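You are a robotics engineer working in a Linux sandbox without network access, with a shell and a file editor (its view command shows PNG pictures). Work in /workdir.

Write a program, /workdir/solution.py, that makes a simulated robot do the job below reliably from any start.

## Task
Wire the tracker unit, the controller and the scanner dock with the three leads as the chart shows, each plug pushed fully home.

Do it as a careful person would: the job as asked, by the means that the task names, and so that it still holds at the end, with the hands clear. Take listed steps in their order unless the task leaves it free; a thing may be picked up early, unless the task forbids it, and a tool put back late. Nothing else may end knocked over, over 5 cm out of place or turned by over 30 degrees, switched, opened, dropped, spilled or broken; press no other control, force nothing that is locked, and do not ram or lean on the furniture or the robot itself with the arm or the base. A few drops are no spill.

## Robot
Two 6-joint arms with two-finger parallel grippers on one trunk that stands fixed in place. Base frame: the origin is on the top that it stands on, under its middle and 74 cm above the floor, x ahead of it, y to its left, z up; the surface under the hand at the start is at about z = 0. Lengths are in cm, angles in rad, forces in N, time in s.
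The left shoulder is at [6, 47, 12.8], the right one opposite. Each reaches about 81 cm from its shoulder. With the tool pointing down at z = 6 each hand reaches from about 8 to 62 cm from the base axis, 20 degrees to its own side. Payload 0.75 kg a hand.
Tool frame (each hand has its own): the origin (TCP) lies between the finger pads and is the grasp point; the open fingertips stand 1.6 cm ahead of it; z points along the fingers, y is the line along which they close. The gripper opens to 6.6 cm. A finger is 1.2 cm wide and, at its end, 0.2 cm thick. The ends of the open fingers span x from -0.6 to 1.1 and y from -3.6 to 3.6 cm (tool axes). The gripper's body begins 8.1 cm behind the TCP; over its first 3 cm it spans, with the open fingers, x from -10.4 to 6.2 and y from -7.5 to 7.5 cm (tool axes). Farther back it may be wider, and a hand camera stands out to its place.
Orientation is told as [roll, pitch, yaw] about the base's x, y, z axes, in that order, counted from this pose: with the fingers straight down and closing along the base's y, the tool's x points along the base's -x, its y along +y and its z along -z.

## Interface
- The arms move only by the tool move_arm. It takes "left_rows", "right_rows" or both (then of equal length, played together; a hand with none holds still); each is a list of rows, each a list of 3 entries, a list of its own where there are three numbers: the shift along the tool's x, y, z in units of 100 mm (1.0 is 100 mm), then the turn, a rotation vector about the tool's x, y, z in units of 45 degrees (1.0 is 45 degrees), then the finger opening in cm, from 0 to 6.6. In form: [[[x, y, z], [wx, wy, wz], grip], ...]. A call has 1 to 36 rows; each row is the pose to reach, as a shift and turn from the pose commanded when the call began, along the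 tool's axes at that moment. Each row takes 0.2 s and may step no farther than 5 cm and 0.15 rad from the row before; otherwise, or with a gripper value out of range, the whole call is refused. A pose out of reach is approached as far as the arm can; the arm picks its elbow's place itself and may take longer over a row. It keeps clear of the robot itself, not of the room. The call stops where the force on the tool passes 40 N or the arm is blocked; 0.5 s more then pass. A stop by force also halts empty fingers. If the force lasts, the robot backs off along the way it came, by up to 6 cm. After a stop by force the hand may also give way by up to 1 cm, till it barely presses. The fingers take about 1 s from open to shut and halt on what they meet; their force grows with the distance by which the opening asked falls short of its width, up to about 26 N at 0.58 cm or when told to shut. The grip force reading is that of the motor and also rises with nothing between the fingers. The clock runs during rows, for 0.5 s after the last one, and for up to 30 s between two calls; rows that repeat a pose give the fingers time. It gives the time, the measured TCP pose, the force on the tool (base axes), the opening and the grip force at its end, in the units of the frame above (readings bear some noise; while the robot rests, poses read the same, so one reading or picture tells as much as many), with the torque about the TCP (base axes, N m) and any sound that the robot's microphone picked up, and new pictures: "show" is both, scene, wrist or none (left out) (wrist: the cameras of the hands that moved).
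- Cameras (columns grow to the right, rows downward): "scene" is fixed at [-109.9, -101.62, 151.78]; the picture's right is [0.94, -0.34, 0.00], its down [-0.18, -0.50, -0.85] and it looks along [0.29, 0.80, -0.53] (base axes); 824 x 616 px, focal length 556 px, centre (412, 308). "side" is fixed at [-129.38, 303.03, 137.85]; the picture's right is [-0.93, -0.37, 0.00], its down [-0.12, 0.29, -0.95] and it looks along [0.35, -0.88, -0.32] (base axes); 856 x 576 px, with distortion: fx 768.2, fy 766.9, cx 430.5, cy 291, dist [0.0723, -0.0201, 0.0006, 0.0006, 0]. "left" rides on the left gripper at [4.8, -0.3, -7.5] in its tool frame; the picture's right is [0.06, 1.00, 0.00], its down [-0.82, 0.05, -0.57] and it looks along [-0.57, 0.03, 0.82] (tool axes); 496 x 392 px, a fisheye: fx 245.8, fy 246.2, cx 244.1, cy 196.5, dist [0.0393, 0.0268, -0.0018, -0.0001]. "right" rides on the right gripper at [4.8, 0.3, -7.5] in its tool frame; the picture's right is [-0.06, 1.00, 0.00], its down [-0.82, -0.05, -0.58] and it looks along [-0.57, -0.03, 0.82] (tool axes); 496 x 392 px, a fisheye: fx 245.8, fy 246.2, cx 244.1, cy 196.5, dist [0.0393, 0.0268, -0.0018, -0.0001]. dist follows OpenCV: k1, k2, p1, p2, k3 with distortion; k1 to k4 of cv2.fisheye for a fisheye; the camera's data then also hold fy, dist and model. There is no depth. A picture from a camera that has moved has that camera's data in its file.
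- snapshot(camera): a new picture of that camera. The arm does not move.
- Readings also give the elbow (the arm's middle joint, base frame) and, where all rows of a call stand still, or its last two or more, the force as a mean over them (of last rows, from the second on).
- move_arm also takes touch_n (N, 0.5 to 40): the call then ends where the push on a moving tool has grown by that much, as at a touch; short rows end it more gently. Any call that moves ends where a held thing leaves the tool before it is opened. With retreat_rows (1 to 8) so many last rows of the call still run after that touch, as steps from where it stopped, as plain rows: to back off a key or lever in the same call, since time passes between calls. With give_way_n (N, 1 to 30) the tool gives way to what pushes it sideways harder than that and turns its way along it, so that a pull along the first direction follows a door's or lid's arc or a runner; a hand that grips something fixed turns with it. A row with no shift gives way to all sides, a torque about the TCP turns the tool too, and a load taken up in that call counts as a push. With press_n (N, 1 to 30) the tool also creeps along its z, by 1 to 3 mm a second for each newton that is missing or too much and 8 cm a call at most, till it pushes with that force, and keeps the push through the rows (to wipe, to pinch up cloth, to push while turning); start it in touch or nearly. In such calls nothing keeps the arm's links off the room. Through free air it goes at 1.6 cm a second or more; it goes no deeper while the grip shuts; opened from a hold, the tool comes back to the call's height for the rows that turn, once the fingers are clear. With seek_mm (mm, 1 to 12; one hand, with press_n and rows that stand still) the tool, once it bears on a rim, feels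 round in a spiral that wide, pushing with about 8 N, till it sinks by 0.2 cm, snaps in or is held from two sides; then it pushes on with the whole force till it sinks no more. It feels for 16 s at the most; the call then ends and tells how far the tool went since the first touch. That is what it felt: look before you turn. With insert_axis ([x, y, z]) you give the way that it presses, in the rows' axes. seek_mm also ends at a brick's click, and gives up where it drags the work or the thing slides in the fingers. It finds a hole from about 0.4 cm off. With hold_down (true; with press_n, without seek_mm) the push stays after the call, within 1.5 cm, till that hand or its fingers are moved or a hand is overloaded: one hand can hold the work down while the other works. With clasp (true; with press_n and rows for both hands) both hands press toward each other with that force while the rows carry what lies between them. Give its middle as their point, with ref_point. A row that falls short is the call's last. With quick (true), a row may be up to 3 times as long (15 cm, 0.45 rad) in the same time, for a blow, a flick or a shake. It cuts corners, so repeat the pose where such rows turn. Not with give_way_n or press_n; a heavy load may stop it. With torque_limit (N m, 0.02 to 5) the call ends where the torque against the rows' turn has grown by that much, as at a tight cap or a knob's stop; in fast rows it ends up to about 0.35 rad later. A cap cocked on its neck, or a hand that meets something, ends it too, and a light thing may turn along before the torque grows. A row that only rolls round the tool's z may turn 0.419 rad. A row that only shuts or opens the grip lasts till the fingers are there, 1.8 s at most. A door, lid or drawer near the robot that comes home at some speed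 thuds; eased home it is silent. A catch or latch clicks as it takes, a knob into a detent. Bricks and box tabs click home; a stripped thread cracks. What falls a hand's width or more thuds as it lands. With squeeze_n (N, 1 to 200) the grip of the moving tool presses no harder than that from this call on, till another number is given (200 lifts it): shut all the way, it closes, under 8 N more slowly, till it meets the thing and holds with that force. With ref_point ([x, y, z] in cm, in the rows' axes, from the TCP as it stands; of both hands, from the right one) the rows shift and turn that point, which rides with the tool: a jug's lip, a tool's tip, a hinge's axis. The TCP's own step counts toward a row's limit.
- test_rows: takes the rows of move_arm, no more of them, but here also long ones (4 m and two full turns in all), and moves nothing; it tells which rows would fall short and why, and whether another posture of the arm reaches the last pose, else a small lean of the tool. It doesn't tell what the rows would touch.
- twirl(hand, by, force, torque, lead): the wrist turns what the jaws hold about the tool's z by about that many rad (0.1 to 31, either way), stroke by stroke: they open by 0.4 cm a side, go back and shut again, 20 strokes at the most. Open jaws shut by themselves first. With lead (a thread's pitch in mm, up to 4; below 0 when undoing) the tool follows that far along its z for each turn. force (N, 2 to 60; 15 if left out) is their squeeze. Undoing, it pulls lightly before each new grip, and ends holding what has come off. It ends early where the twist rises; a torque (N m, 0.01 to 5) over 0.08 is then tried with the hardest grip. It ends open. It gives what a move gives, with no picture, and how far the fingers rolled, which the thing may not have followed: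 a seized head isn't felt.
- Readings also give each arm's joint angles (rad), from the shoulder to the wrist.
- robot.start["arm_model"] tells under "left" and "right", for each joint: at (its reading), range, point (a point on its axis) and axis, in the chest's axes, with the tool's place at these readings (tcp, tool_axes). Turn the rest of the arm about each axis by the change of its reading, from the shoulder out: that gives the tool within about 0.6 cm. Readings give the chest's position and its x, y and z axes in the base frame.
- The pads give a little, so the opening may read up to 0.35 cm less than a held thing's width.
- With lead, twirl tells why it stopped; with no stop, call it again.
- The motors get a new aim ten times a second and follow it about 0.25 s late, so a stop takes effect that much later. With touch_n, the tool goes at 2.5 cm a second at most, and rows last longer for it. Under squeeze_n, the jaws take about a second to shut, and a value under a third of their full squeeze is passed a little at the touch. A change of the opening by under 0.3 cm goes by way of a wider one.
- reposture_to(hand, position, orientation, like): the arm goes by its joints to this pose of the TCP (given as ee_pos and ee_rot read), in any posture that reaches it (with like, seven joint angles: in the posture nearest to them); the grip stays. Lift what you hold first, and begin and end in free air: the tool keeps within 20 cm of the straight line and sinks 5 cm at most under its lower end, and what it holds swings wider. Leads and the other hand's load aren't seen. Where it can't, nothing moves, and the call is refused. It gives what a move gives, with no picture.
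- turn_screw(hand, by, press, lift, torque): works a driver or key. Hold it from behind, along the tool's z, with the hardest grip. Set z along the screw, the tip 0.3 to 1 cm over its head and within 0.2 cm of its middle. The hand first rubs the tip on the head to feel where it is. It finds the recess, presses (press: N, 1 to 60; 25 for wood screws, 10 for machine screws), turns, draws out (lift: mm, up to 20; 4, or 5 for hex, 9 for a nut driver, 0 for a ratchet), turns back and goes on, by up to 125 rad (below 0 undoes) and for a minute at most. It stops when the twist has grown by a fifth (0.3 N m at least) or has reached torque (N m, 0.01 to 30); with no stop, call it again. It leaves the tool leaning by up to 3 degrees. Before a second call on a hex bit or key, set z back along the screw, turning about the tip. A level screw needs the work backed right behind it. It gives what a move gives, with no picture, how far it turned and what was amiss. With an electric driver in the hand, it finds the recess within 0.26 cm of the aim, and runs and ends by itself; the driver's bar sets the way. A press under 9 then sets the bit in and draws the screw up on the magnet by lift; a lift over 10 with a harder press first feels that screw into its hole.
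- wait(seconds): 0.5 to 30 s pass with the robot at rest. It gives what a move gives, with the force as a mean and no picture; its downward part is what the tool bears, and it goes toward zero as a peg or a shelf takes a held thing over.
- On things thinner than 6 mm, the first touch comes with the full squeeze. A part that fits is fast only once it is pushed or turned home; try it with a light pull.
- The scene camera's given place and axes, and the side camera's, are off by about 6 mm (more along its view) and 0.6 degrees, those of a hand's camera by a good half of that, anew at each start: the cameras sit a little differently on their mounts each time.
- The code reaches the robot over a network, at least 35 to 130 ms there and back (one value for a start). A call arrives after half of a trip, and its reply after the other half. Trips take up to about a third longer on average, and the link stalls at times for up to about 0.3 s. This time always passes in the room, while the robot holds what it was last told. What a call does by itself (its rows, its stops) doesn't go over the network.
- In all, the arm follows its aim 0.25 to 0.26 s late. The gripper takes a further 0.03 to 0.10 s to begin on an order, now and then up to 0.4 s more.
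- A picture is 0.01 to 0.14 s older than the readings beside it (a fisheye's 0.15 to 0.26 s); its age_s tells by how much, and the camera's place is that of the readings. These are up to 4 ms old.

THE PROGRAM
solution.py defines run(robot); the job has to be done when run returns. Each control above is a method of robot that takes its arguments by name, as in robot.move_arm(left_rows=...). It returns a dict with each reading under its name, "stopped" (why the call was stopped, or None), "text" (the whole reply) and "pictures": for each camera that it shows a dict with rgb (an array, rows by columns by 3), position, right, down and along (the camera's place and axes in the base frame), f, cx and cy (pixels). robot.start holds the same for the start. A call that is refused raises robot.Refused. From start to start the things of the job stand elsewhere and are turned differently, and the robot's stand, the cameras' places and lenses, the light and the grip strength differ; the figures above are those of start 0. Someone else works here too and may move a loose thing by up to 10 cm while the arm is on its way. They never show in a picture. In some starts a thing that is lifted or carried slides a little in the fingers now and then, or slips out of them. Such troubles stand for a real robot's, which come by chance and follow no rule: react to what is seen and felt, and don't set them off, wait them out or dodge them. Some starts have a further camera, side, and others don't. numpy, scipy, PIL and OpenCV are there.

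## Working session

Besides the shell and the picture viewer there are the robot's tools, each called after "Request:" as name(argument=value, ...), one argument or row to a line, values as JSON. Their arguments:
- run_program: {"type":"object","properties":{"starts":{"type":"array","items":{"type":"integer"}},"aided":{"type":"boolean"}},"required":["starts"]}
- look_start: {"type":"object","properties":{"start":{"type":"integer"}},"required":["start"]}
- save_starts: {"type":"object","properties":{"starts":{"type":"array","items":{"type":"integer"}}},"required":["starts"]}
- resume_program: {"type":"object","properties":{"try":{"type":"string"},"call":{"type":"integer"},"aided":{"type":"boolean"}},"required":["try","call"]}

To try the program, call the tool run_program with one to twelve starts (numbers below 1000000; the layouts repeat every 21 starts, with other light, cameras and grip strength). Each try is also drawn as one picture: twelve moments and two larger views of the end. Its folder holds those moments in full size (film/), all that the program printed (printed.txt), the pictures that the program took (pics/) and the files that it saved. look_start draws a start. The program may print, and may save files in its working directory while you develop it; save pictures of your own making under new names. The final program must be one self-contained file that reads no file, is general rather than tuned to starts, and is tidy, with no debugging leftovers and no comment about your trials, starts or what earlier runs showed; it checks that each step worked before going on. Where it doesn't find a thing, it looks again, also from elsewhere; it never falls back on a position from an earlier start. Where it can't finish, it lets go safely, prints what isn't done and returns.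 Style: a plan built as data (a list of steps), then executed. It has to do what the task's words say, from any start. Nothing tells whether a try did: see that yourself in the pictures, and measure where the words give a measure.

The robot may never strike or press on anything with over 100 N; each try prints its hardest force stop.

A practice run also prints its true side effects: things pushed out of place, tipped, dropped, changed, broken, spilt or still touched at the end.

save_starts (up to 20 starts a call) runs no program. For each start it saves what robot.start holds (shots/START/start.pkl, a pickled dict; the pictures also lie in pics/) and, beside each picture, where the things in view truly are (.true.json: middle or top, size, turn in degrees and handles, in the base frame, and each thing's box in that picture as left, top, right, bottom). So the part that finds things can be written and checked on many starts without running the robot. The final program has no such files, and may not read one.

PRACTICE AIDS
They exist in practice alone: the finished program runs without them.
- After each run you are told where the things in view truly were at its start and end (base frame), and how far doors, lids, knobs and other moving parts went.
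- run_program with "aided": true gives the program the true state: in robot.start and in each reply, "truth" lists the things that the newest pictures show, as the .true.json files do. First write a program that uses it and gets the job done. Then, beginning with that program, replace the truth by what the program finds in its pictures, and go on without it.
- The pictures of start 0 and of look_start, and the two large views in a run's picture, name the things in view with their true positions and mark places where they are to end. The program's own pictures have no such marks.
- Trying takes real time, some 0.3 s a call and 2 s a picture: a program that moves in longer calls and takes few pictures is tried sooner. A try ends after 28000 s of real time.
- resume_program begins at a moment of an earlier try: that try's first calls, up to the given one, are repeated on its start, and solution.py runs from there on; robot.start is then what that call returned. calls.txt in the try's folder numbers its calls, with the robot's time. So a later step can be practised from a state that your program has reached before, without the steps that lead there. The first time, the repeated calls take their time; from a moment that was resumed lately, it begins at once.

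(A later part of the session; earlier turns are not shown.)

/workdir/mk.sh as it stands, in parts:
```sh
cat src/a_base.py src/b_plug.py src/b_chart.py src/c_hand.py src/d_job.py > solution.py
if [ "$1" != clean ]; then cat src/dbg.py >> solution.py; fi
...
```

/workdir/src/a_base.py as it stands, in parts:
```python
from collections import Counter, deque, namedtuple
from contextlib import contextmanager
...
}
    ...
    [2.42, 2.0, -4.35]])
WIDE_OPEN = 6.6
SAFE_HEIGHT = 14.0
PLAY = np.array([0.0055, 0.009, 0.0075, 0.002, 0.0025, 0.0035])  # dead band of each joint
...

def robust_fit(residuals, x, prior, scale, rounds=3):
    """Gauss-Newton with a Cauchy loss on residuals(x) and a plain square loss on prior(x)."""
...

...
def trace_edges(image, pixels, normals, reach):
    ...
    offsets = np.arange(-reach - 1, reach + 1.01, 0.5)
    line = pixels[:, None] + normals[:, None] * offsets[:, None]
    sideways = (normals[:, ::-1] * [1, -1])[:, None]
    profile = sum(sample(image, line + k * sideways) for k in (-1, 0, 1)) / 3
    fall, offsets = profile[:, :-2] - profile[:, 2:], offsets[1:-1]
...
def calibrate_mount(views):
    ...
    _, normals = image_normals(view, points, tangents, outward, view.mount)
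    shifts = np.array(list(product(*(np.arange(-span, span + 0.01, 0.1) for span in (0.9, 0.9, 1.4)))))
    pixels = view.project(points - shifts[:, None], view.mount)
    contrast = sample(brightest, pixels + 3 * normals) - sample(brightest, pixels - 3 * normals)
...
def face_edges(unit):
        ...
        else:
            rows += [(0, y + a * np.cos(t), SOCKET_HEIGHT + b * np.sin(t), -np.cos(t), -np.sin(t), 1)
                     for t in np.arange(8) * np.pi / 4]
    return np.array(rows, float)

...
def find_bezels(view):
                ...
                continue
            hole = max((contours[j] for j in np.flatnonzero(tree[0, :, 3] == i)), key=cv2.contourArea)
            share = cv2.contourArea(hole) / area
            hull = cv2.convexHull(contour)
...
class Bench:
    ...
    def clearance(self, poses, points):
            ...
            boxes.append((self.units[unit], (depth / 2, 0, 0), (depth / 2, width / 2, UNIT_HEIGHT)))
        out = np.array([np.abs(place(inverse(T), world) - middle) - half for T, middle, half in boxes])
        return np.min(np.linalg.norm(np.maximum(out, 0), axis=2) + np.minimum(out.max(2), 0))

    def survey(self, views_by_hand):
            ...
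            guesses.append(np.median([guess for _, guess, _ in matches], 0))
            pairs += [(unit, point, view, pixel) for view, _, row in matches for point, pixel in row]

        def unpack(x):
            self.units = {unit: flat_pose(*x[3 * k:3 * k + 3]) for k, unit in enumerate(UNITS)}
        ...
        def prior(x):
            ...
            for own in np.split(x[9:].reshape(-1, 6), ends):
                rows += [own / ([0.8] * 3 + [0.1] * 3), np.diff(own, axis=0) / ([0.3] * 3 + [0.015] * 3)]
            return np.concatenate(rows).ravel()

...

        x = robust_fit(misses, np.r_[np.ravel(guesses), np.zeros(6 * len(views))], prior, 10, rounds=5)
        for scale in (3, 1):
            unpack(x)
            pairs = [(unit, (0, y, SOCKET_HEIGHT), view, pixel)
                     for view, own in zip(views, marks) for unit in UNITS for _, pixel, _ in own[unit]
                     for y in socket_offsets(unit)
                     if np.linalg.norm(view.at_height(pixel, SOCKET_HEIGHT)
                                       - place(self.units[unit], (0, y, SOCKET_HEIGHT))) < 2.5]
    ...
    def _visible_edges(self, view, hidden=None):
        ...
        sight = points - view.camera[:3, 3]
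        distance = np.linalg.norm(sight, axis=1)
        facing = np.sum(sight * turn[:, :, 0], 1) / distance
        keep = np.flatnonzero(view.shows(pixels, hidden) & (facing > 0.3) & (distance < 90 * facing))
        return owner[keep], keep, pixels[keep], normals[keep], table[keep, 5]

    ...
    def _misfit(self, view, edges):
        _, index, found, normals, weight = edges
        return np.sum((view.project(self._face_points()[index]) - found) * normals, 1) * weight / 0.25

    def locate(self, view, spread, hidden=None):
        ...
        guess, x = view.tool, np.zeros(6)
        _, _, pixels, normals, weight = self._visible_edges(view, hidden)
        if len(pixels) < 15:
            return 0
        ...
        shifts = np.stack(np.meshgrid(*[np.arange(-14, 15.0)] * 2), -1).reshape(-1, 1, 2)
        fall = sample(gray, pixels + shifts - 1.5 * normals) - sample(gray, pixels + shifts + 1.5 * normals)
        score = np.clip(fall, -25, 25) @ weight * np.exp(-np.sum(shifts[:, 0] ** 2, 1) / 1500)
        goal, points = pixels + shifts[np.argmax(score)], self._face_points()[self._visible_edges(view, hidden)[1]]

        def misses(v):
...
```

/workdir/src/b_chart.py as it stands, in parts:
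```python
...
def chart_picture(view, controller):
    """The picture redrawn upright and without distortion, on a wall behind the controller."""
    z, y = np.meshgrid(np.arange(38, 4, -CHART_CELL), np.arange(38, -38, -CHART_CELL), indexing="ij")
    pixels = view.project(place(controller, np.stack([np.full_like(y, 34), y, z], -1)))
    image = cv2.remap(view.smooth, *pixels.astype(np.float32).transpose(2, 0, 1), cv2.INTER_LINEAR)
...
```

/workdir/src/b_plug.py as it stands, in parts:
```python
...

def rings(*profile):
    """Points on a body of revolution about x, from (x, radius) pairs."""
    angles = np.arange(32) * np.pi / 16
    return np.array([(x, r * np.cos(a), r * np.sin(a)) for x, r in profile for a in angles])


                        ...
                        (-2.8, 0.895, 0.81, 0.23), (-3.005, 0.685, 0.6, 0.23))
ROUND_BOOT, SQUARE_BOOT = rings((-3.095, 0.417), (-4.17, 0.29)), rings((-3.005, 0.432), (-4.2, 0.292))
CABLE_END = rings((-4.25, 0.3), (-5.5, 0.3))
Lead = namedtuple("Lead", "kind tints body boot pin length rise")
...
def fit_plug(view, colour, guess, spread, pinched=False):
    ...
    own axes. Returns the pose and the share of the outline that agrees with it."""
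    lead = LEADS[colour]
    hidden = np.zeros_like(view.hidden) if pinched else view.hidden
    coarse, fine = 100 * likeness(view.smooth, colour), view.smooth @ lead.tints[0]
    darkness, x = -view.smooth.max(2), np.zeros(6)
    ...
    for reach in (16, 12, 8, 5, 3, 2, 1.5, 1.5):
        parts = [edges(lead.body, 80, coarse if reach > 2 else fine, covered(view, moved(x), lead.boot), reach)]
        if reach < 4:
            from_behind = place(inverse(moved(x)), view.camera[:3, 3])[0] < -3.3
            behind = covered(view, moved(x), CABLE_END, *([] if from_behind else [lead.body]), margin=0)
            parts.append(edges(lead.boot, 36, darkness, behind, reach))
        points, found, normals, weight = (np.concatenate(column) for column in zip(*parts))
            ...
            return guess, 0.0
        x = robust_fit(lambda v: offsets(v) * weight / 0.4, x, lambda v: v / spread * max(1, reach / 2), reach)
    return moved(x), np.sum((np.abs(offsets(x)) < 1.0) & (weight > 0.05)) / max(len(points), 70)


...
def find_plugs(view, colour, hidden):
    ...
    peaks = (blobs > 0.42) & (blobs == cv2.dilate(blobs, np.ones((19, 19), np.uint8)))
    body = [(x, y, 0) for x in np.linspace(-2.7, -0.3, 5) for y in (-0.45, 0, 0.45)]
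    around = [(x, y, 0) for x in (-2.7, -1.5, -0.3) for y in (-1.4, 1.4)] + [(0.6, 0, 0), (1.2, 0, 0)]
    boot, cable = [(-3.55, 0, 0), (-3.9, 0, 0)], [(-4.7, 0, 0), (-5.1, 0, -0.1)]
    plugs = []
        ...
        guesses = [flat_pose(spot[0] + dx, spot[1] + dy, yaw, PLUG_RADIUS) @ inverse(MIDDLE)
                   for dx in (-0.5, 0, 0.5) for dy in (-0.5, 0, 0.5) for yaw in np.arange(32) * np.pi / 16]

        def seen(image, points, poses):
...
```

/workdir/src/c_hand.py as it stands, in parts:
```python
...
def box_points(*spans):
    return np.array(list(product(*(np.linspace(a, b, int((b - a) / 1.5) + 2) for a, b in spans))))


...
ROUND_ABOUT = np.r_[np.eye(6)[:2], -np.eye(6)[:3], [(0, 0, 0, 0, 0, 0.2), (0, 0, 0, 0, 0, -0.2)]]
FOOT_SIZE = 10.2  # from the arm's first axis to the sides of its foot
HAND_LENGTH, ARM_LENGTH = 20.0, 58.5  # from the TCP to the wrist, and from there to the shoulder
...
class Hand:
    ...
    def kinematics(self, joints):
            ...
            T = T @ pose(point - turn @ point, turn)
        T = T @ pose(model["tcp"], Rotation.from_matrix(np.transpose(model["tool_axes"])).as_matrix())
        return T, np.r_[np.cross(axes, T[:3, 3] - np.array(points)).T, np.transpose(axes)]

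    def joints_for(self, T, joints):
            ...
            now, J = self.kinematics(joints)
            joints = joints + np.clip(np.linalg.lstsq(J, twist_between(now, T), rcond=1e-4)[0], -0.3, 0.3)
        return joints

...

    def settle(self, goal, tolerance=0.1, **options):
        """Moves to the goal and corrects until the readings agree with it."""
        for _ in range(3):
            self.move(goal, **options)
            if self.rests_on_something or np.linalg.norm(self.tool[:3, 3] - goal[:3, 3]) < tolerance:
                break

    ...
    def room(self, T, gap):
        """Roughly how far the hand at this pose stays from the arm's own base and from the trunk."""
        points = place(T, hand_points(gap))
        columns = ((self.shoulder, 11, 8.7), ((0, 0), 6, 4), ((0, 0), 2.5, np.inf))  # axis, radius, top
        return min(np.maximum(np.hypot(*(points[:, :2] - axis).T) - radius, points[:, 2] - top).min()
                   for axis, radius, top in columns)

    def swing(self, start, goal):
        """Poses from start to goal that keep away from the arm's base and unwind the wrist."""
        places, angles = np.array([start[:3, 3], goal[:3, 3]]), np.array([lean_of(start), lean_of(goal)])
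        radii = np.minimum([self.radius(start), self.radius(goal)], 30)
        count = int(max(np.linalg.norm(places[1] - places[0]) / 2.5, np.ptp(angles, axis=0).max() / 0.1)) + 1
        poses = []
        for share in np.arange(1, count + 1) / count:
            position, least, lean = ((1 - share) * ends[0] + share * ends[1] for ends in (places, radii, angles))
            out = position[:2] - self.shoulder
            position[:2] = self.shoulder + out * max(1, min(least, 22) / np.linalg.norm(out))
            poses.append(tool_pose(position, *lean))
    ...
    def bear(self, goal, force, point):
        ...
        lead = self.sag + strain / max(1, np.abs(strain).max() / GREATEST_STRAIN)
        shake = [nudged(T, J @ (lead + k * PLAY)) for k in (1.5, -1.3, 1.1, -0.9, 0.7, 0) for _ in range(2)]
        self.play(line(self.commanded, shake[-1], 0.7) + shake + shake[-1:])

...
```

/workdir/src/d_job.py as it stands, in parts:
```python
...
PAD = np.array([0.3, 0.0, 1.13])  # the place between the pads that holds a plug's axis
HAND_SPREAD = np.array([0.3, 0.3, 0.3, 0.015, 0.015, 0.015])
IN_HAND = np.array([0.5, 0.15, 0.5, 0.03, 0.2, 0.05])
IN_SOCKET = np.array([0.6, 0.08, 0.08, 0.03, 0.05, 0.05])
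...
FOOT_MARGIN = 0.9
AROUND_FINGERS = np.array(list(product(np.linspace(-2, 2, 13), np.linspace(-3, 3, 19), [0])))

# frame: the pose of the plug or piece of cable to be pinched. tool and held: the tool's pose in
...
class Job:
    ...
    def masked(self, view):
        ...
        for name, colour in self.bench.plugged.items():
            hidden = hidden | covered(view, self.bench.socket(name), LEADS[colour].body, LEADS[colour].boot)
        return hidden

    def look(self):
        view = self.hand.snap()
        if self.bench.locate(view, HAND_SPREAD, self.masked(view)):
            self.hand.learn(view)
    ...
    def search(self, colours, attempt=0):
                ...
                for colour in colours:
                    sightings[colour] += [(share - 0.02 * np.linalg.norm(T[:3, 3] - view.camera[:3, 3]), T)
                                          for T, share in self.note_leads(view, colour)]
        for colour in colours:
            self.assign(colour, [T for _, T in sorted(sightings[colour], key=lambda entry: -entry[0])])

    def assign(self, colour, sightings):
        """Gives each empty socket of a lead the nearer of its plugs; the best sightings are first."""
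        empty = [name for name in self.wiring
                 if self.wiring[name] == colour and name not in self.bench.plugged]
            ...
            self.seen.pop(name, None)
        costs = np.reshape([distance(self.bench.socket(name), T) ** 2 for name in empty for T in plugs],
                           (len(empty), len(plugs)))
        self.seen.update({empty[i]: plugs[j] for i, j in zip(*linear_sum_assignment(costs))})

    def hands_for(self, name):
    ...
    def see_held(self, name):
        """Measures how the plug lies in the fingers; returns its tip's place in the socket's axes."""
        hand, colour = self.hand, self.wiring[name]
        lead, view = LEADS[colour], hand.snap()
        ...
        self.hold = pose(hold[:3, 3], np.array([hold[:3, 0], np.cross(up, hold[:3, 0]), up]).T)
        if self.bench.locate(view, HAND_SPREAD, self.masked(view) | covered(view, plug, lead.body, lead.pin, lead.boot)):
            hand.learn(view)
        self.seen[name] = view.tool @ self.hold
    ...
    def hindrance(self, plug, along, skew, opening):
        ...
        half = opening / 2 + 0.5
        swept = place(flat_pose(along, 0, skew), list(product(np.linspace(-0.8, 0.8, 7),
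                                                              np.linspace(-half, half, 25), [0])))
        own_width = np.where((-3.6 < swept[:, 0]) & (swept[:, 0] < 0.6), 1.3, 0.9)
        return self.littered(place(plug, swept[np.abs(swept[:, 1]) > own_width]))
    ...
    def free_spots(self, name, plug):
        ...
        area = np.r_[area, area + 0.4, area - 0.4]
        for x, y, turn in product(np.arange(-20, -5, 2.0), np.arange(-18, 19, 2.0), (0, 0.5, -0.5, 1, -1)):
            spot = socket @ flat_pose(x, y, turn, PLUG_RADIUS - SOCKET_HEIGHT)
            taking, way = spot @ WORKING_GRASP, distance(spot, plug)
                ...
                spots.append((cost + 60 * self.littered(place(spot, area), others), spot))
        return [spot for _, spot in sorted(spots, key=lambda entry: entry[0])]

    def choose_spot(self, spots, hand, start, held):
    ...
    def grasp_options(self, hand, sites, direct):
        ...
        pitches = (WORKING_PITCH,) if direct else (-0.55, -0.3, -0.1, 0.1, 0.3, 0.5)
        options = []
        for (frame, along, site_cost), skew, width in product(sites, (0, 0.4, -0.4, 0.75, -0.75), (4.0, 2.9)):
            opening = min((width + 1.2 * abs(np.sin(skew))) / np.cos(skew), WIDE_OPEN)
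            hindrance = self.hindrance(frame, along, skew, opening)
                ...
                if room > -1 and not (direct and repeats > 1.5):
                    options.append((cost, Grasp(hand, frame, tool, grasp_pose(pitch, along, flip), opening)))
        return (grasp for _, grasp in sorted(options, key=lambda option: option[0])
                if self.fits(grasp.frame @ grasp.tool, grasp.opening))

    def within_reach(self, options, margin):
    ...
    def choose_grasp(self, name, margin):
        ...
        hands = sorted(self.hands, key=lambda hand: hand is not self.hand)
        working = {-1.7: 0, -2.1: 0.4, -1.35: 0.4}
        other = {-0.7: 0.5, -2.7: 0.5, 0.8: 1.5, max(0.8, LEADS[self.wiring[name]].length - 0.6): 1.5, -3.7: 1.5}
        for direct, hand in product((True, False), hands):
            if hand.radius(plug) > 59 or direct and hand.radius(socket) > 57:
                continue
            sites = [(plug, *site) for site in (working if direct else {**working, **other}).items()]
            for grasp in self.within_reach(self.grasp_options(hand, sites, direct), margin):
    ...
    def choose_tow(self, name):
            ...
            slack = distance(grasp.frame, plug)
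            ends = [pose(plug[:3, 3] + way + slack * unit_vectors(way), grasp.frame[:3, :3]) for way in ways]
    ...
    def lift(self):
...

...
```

```bash
cd /workdir && cat > /tmp/tidy.py <<'E'
def edit(path, pairs):
    s=open(path).read()
    for a,b in pairs:
        assert s.count(a)==1,(path,a,s.count(a))
        s=s.replace(a,b)
    open(path,'w').write(s)

edit('src/a_base.py',[
('from collections import Counter','''"""Wires the tracker unit, the controller and the scanner dock as the chart shows.

The hand cameras find the units, the chart and the plugs. From these the plan is made: a list of
steps that connect each socket, keep the cables off the arms' feet and check each plug again.
"""

from collections import Counter'''),
('''    line = pixels[:, None] + normals[:, None] * offsets[:, None]
''','''    across = pixels[:, None] + normals[:, None] * offsets[:, None]
'''),
('sample(image, line + k * sideways)','sample(image, across + k * sideways)'),
('''    shifts = np.array(list(product(*(np.arange(-span, span + 0.01, 0.1) for span in (0.9, 0.9, 1.4)))))
''','''    shifts = grid(*(np.arange(-span, span + 0.01, 0.1) for span in (0.9, 0.9, 1.4)))
'''),
('''def robust_fit(''','''def grid(*axes):
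    return np.array(list(product(*axes)), float)


def ranked(entries):
    """The things from (cost, thing) pairs, the cheapest first."""
    return [thing for _, thing in sorted(entries, key=lambda entry: entry[0])]


def robust_fit('''),
('''            rows += [(0, y + a * np.cos(t), SOCKET_HEIGHT + b * np.sin(t), -np.cos(t), -np.sin(t), 1)
                     for t in np.arange(8) * np.pi / 4]
''','''            angles = np.arange(8) * np.pi / 4
            rows += [(0, y + a * cos, SOCKET_HEIGHT + b * sin, -cos, -sin, 1)
                     for cos, sin in zip(np.cos(angles), np.sin(angles))]
'''),
('''            hole = max((contours[j] for j in np.flatnonzero(tree[0, :, 3] == i)), key=cv2.contourArea)
''','''            holes = [contours[j] for j in np.flatnonzero(tree[0, :, 3] == i)]
            hole = max(holes, key=cv2.contourArea)
'''),
('''        out = np.array([np.abs(place(inverse(T), world) - middle) - half for T, middle, half in boxes])
''','''        out = np.array([np.abs(place(inverse(T), world) - middle) - half
                        for T, middle, half in boxes])
'''),
('''            pairs += [(unit, point, view, pixel) for view, _, row in matches for point, pixel in row]
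''','''            pairs += [(unit, point, view, pixel)
                      for view, _, row in matches for point, pixel in row]
'''),
('''                rows += [own / ([0.8] * 3 + [0.1] * 3), np.diff(own, axis=0) / ([0.3] * 3 + [0.015] * 3)]
''','''                rows += [own / READING_ERROR, np.diff(own, axis=0) / READING_DRIFT]
'''),
('''WIDE_OPEN = 6.6
''','''READING_ERROR = np.array([0.8, 0.8, 0.8, 0.1, 0.1, 0.1])  # of a tool's pose
READING_DRIFT = np.array([0.3, 0.3, 0.3, 0.015, 0.015, 0.015])  # of that error, from place to place
WIDE_OPEN = 6.6
'''),
('''        x = robust_fit(misses, np.r_[np.ravel(guesses), np.zeros(6 * len(views))], prior, 10, rounds=5)
''','''        x = np.r_[np.ravel(guesses), np.zeros(6 * len(views))]
        x = robust_fit(misses, x, prior, 10, rounds=5)
'''),
('''                     for view, own in zip(views, marks) for unit in UNITS for _, pixel, _ in own[unit]
                     for y in socket_offsets(unit)
''','''                     for view, own in zip(views, marks) for unit in UNITS
                     for _, pixel, _ in own[unit] for y in socket_offsets(unit)
'''),
('''        distance = np.linalg.norm(sight, axis=1)
        facing = np.sum(sight * turn[:, :, 0], 1) / distance
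        keep = np.flatnonzero(view.shows(pixels, hidden) & (facing > 0.3) & (distance < 90 * facing))
''','''        far = np.linalg.norm(sight, axis=1)
        facing = np.sum(sight * turn[:, :, 0], 1) / far
        keep = np.flatnonzero(view.shows(pixels, hidden) & (facing > 0.3) & (far < 90 * facing))
'''),
('''        return np.sum((view.project(self._face_points()[index]) - found) * normals, 1) * weight / 0.25
''','''        off = view.project(self._face_points()[index]) - found
        return np.sum(off * normals, 1) * weight / 0.25
'''),
('''        _, _, pixels, normals, weight = self._visible_edges(view, hidden)
''','''        _, index, pixels, normals, weight = self._visible_edges(view, hidden)
'''),
('''        fall = sample(gray, pixels + shifts - 1.5 * normals) - sample(gray, pixels + shifts + 1.5 * normals)
        score = np.clip(fall, -25, 25) @ weight * np.exp(-np.sum(shifts[:, 0] ** 2, 1) / 1500)
        goal, points = pixels + shifts[np.argmax(score)], self._face_points()[self._visible_edges(view, hidden)[1]]
''','''        light, dark = (sample(gray, pixels + shifts + k * normals) for k in (-1.5, 1.5))
        score = np.clip(light - dark, -25, 25) @ weight
        score *= np.exp(-np.sum(shifts[:, 0] ** 2, 1) / 1500)
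        goal, points = pixels + shifts[np.argmax(score)], self._face_points()[index]
'''),
])
edit('src/b_chart.py',[
('''    z, y = np.meshgrid(np.arange(38, 4, -CHART_CELL), np.arange(38, -38, -CHART_CELL), indexing="ij")
''','''    y, z = np.meshgrid(np.arange(38, -38, -CHART_CELL), np.arange(38, 4, -CHART_CELL))
''')])
edit('src/b_plug.py',[
('''ROUND_BOOT, SQUARE_BOOT = rings((-3.095, 0.417), (-4.17, 0.29)), rings((-3.005, 0.432), (-4.2, 0.292))
''','''ROUND_BOOT = rings((-3.095, 0.417), (-4.17, 0.29))
SQUARE_BOOT = rings((-3.005, 0.432), (-4.2, 0.292))
'''),
('''        parts = [edges(lead.body, 80, coarse if reach > 2 else fine, covered(view, moved(x), lead.boot), reach)]
        if reach < 4:
            from_behind = place(inverse(moved(x)), view.camera[:3, 3])[0] < -3.3
            behind = covered(view, moved(x), CABLE_END, *([] if from_behind else [lead.body]), margin=0)
''','''        behind = covered(view, moved(x), lead.boot)
        parts = [edges(lead.body, 80, coarse if reach > 2 else fine, behind, reach)]
        if reach < 4:
            from_behind = place(inverse(moved(x)), view.camera[:3, 3])[0] < -3.3
            in_the_way = [CABLE_END] if from_behind else [CABLE_END, lead.body]
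            behind = covered(view, moved(x), *in_the_way, margin=0)
'''),
('''        x = robust_fit(lambda v: offsets(v) * weight / 0.4, x, lambda v: v / spread * max(1, reach / 2), reach)
''','''        x = robust_fit(lambda v: offsets(v) * weight / 0.4, x,
                       lambda v: v / spread * max(1, reach / 2), reach)
'''),
('''    body = [(x, y, 0) for x in np.linspace(-2.7, -0.3, 5) for y in (-0.45, 0, 0.45)]
    around = [(x, y, 0) for x in (-2.7, -1.5, -0.3) for y in (-1.4, 1.4)] + [(0.6, 0, 0), (1.2, 0, 0)]
''','''    body = grid(np.linspace(-2.7, -0.3, 5), (-0.45, 0, 0.45), [0])
    around = np.r_[grid((-2.7, -1.5, -0.3), (-1.4, 1.4), [0]), grid((0.6, 1.2), [0], [0])]
'''),
('''                   for dx in (-0.5, 0, 0.5) for dy in (-0.5, 0, 0.5) for yaw in np.arange(32) * np.pi / 16]
''','''                   for dx, dy, yaw in grid((-0.5, 0, 0.5), (-0.5, 0, 0.5), FULL_CIRCLE)]
'''),
('''def rings(*profile):
    """Points on a body of revolution about x, from (x, radius) pairs."""
    angles = np.arange(32) * np.pi / 16
    return np.array([(x, r * np.cos(a), r * np.sin(a)) for x, r in profile for a in angles])
''','''FULL_CIRCLE = np.arange(32) * np.pi / 16


def rings(*profile):
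    """Points on a body of revolution about x, from (x, radius) pairs."""
    return np.array([(x, r * np.cos(a), r * np.sin(a)) for x, r in profile for a in FULL_CIRCLE])
'''),
])
edit('src/c_hand.py',[
('''    return np.array(list(product(*(np.linspace(a, b, int((b - a) / 1.5) + 2) for a, b in spans))))
''','''    return grid(*(np.linspace(a, b, int((b - a) / 1.5) + 2) for a, b in spans))
'''),
('''        T = T @ pose(model["tcp"], Rotation.from_matrix(np.transpose(model["tool_axes"])).as_matrix())
''','''        tool_axes = Rotation.from_matrix(np.transpose(model["tool_axes"])).as_matrix()
        T = T @ pose(model["tcp"], tool_axes)
'''),
('''            joints = joints + np.clip(np.linalg.lstsq(J, twist_between(now, T), rcond=1e-4)[0], -0.3, 0.3)
''','''            step = np.linalg.lstsq(J, twist_between(now, T), rcond=1e-4)[0]
            joints = joints + np.clip(step, -0.3, 0.3)
'''),
('''    def settle(self, goal, tolerance=0.1, **options):
        """Moves to the goal and corrects until the readings agree with it."""
        for _ in range(3):
            self.move(goal, **options)
            if self.rests_on_something or np.linalg.norm(self.tool[:3, 3] - goal[:3, 3]) < tolerance:
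''','''    def settle(self, goal, speed):
        """Moves to the goal and corrects until the readings agree with it."""
        for _ in range(3):
            self.move(goal, speed=speed)
            if self.rests_on_something or np.linalg.norm(self.tool[:3, 3] - goal[:3, 3]) < 0.1:
'''),
('''        """Roughly how far the hand at this pose stays from the arm's own base and from the trunk."""
        points = place(T, hand_points(gap))
        columns = ((self.shoulder, 11, 8.7), ((0, 0), 6, 4), ((0, 0), 2.5, np.inf))  # axis, radius, top
        return min(np.maximum(np.hypot(*(points[:, :2] - axis).T) - radius, points[:, 2] - top).min()
                   for axis, radius, top in columns)
''','''        """Roughly how far the hand at this pose stays from the arm's own base and the trunk."""
        x, y, z = place(T, hand_points(gap)).T
        columns = ((*self.shoulder, 11, 8.7), (0, 0, 6, 4), (0, 0, 2.5, np.inf))
        return min(np.maximum(np.hypot(x - x0, y - y0) - radius, z - top).min()
                   for x0, y0, radius, top in columns)
'''),
('''        places, angles = np.array([start[:3, 3], goal[:3, 3]]), np.array([lean_of(start), lean_of(goal)])
''','''        places = np.array([start[:3, 3], goal[:3, 3]])
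        angles = np.array([lean_of(start), lean_of(goal)])
'''),
('''        count = int(max(np.linalg.norm(places[1] - places[0]) / 2.5, np.ptp(angles, axis=0).max() / 0.1)) + 1
''','''        length, turn = np.linalg.norm(places[1] - places[0]), np.ptp(angles, axis=0).max()
        count = int(max(length / 2.5, turn / 0.1)) + 1
'''),
('''            position, least, lean = ((1 - share) * ends[0] + share * ends[1] for ends in (places, radii, angles))
''','''            position, least, lean = ((1 - share) * ends[0] + share * ends[1]
                                     for ends in (places, radii, angles))
'''),
('''        shake = [nudged(T, J @ (lead + k * PLAY)) for k in (1.5, -1.3, 1.1, -0.9, 0.7, 0) for _ in range(2)]
''','''        shake = [nudged(T, J @ (lead + k * PLAY)) for k in np.repeat(SHAKE, 2)]
'''),
('''FOOT_SIZE =''','''SHAKE = (1.5, -1.3, 1.1, -0.9, 0.7, 0)  # in dead bands
FOOT_SIZE ='''),
])
edit('src/d_job.py',[
('''HAND_SPREAD = np.array([0.3, 0.3, 0.3, 0.015, 0.015, 0.015])
''',''),
('''AROUND_FINGERS = np.array(list(product(np.linspace(-2, 2, 13), np.linspace(-3, 3, 19), [0])))
''','''AROUND_FINGERS = grid(np.linspace(-2, 2, 13), np.linspace(-3, 3, 19), [0])
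'''),
('''            hidden = hidden | covered(view, self.bench.socket(name), LEADS[colour].body, LEADS[colour].boot)
''','''            lead = LEADS[colour]
            hidden = hidden | covered(view, self.bench.socket(name), lead.body, lead.boot)
'''),
('self.bench.locate(view, HAND_SPREAD, self.masked(view)):','self.bench.locate(view, READING_DRIFT, self.masked(view)):'),
('''                    sightings[colour] += [(share - 0.02 * np.linalg.norm(T[:3, 3] - view.camera[:3, 3]), T)
                                          for T, share in self.note_leads(view, colour)]
''','''                    for T, share in self.note_leads(view, colour):
                        far = np.linalg.norm(T[:3, 3] - view.camera[:3, 3])
                        sightings[colour].append((0.02 * far - share, T))
'''),
('''            self.assign(colour, [T for _, T in sorted(sightings[colour], key=lambda entry: -entry[0])])
''','''            self.assign(colour, ranked(sightings[colour]))
'''),
('''        """Gives each empty socket of a lead the nearer of its plugs; the best sightings are first."""
''','''        """Gives each empty socket of a lead the nearer plug; the best sightings come first."""
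'''),
('''        costs = np.reshape([distance(self.bench.socket(name), T) ** 2 for name in empty for T in plugs],
                           (len(empty), len(plugs)))
        self.seen.update({empty[i]: plugs[j] for i, j in zip(*linear_sum_assignment(costs))})
''','''        costs = [distance(self.bench.socket(name), T) ** 2 for name in empty for T in plugs]
        pairs = zip(*linear_sum_assignment(np.reshape(costs, (len(empty), len(plugs)))))
        self.seen.update({empty[i]: plugs[j] for i, j in pairs})
'''),
('''        """Measures how the plug lies in the fingers; returns its tip's place in the socket's axes."""
''','''        """Measures how the plug lies in the fingers; returns its tip in the socket's axes."""
'''),
('''        if self.bench.locate(view, HAND_SPREAD, self.masked(view) | covered(view, plug, lead.body, lead.pin, lead.boot)):
''','''        hidden = self.masked(view) | covered(view, plug, lead.body, lead.pin, lead.boot)
        if self.bench.locate(view, READING_DRIFT, hidden):
'''),
('''        swept = place(flat_pose(along, 0, skew), list(product(np.linspace(-0.8, 0.8, 7),
                                                              np.linspace(-half, half, 25), [0])))
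''','''        swept = place(flat_pose(along, 0, skew),
                      grid(np.linspace(-0.8, 0.8, 7), np.linspace(-half, half, 25), [0]))
'''),
('''        for x, y, turn in product(np.arange(-20, -5, 2.0), np.arange(-18, 19, 2.0), (0, 0.5, -0.5, 1, -1)):
''','''        for x, y, turn in grid(range(-20, -5, 2), range(-18, 19, 2), (0, 0.5, -0.5, 1, -1)):
'''),
('''        return [spot for _, spot in sorted(spots, key=lambda entry: entry[0])]
''','''        return ranked(spots)
'''),
('''        options = []
        for (frame, along, site_cost), skew, width in product(sites, (0, 0.4, -0.4, 0.75, -0.75), (4.0, 2.9)):
''','''        skews, options = (0, 0.4, -0.4, 0.75, -0.75), []
        for (frame, along, site_cost), skew, width in product(sites, skews, (4.0, 2.9)):
'''),
('''                    options.append((cost, Grasp(hand, frame, tool, grasp_pose(pitch, along, flip), opening)))
        return (grasp for _, grasp in sorted(options, key=lambda option: option[0])
                if self.fits(grasp.frame @ grasp.tool, grasp.opening))
''','''                    held = grasp_pose(pitch, along, flip)
                    options.append((cost, Grasp(hand, frame, tool, held, opening)))
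        return (grasp for grasp in ranked(options)
                if self.fits(grasp.frame @ grasp.tool, grasp.opening))
'''),
('''        working = {-1.7: 0, -2.1: 0.4, -1.35: 0.4}
        other = {-0.7: 0.5, -2.7: 0.5, 0.8: 1.5, max(0.8, LEADS[self.wiring[name]].length - 0.6): 1.5, -3.7: 1.5}
''','''        pin_end = max(0.8, LEADS[self.wiring[name]].length - 0.6)
        working = {-1.7: 0, -2.1: 0.4, -1.35: 0.4}  # place along the plug: cost
        anywhere = {**working, -0.7: 0.5, -2.7: 0.5, 0.8: 1.5, pin_end: 1.5, -3.7: 1.5}
'''),
('(working if direct else {**working, **other}).items()','(working if direct else anywhere).items()'),
('''            ends = [pose(plug[:3, 3] + way + slack * unit_vectors(way), grasp.frame[:3, :3]) for way in ways]
''','''            ends = [pose(plug[:3, 3] + way + slack * unit_vectors(way), grasp.frame[:3, :3])
                    for way in ways]
'''),
('''        pieces = [piece for piece in cable_pieces(self.clutter[colour]) if distance(piece, anchor) > 10]
''','''        pieces = [T for T in cable_pieces(self.clutter[colour]) if distance(T, anchor) > 10]
'''),
('''            ends = [shifted(end, toward(end, anchor) * max(0, distance(end, anchor) - length)) for end in ends]
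''','''            ends = [shifted(end, toward(end, anchor) * max(0, distance(end, anchor) - length))
                    for end in ends]
'''),
('''        amounts = [self.littered(place(frame, box_points((-1, 1), (y - 0.2, y + 0.2), (0, 0))), [colour])
                   for y in offsets]
''','''        strip = box_points((-1, 1), (-0.2, 0.2), (0, 0))
        amounts = [self.littered(place(frame, strip + (0, y, 0)), [colour]) for y in offsets]
'''),
('''        tool = self.hand.tool
        if tool[2, 3] < SAFE_HEIGHT - 1:
            near = self.bench.clearance([tool], hand_points(self.hand.gap)) < 1.5
            self.hand.move(shifted(tool, (-0.8 * near, 0, 3)),
                           self.hand.raised(shifted(tool, (-1.2 * near, 0, 3)), SAFE_HEIGHT), speed=1.5)
''','''        hand, tool = self.hand, self.hand.tool
        if tool[2, 3] < SAFE_HEIGHT - 1:
            near = self.bench.clearance([tool], hand_points(hand.gap)) < 1.5
            hand.move(shifted(tool, (-0.8 * near, 0, 3)),
                      hand.raised(shifted(tool, (-1.2 * near, 0, 3)), SAFE_HEIGHT), speed=1.5)
'''),
('''                hand.lower(shifted(hand.tool, (0, 0, min(0, 1.2 - (hand.tool @ self.hold)[2, 3]))), 0.4)
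''','''                height = (hand.tool @ self.hold)[2, 3]
                hand.lower(shifted(hand.tool, (0, 0, min(0, 1.2 - height))), 0.4)
'''),
('''    missing = [name for name in job.wiring if name not in job.bench.plugged] if job.wiring else ["all"]
    print("not connected: " + ", ".join(missing) if missing else "all three leads are connected")
''','''    missing = [name for name in job.wiring if name not in job.bench.plugged]
    if missing or not job.wiring:
        print("not connected:", ", ".join(missing) or "all three leads")
    else:
        print("all three leads are connected")
'''),
])
E
python3 /tmp/tidy.py && sh mk.sh clean && awk 'length>100{print FILENAME":"FNR": "length": "$0}' solution.py; grep -n "HAND_SPREAD\|tolerance" src/*.py; tail -75 solution.py; sh mk.sh
```

```text
        if self.hold is not None and hand.gap > EMPTY_GAP:
            with reported("while lowering the plug"):
                height = (hand.tool @ self.hold)[2, 3]
                hand.lower(shifted(hand.tool, (0, 0, min(0, 1.2 - height))), 0.4)
        with reported("while lifting the hand"):
            self.release(max(hand.grip, 3.5))
            self.lift()

    def withdraw(self):
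        for hand in self.hands:
            with reported(f"while withdrawing the {hand.name} hand"):
                hand.travel(hand.rest)


# -------------------------------------------------------------------------------------- plan

Step = namedtuple("Step", "action socket")
TRIES = 5


def make_plan(job):
    """The steps. A plug that lies where another lead will hang goes before that lead. Otherwise
    the longest lead is last, and the plugs nearest to the trunk are first."""
    sockets = {name: job.bench.socket(name) for name in job.wiring}
    plugs = {name: job.seen.get(name, sockets[name]) @ MIDDLE for name in job.wiring}

    def cost(name):
        total = 0.002 * min(distance(plugs[name], np.eye(4)), 25)
        for other in job.wiring:
            x, y, _ = place(inverse(sockets[name]), plugs[other][:3, 3])
            if job.wiring[other] == job.wiring[name]:
                total += 0.002 * distance(sockets[name], sockets[other])
            elif other in waiting:
                total += np.clip(1 + x / 25, 0, 1) * np.clip(1.5 - abs(y) / 5, 0, 1)
        return total

    waiting, order = list(job.wiring), []
    while waiting:
        order.append(min(waiting, key=cost))
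        waiting.remove(order[-1])
    outer = [name for name in order if job.hands_for(name)[0].radius(sockets[name]) < 30]
    return ([Step("connect", name) for name in order] + [Step("clear", name) for name in outer]
            + [Step("check", name) for name in order])


def execute(job, plan):
    """Runs the steps. One that fails is tried again after the other connections."""
    queue, failures = deque(plan), Counter()
    while queue:
        action, name = queue.popleft()
        try:
            getattr(job, action)(name)
        except Trouble as trouble:
            print(f"{action} {name}: {trouble}")
            job.let_go(name)
            failures[name] += 1
            if failures[name] < TRIES:
                connections = [step for step in queue if step.action == "connect"]
                checks = [step for step in plan if step.action != "connect"]
                queue = deque(connections + [Step("connect", name)] + checks)


def run(robot):
    job = Job(robot)
    with reported("stopped"):
        job.survey()
        job.read_chart()
        job.search(LEADS)
        execute(job, make_plan(job))
    job.withdraw()
    missing = [name for name in job.wiring if name not in job.bench.plugged]
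    if missing or not job.wiring:
        print("not connected:", ", ".join(missing) or "all three leads")
    else:
        print("all three leads are connected")
```

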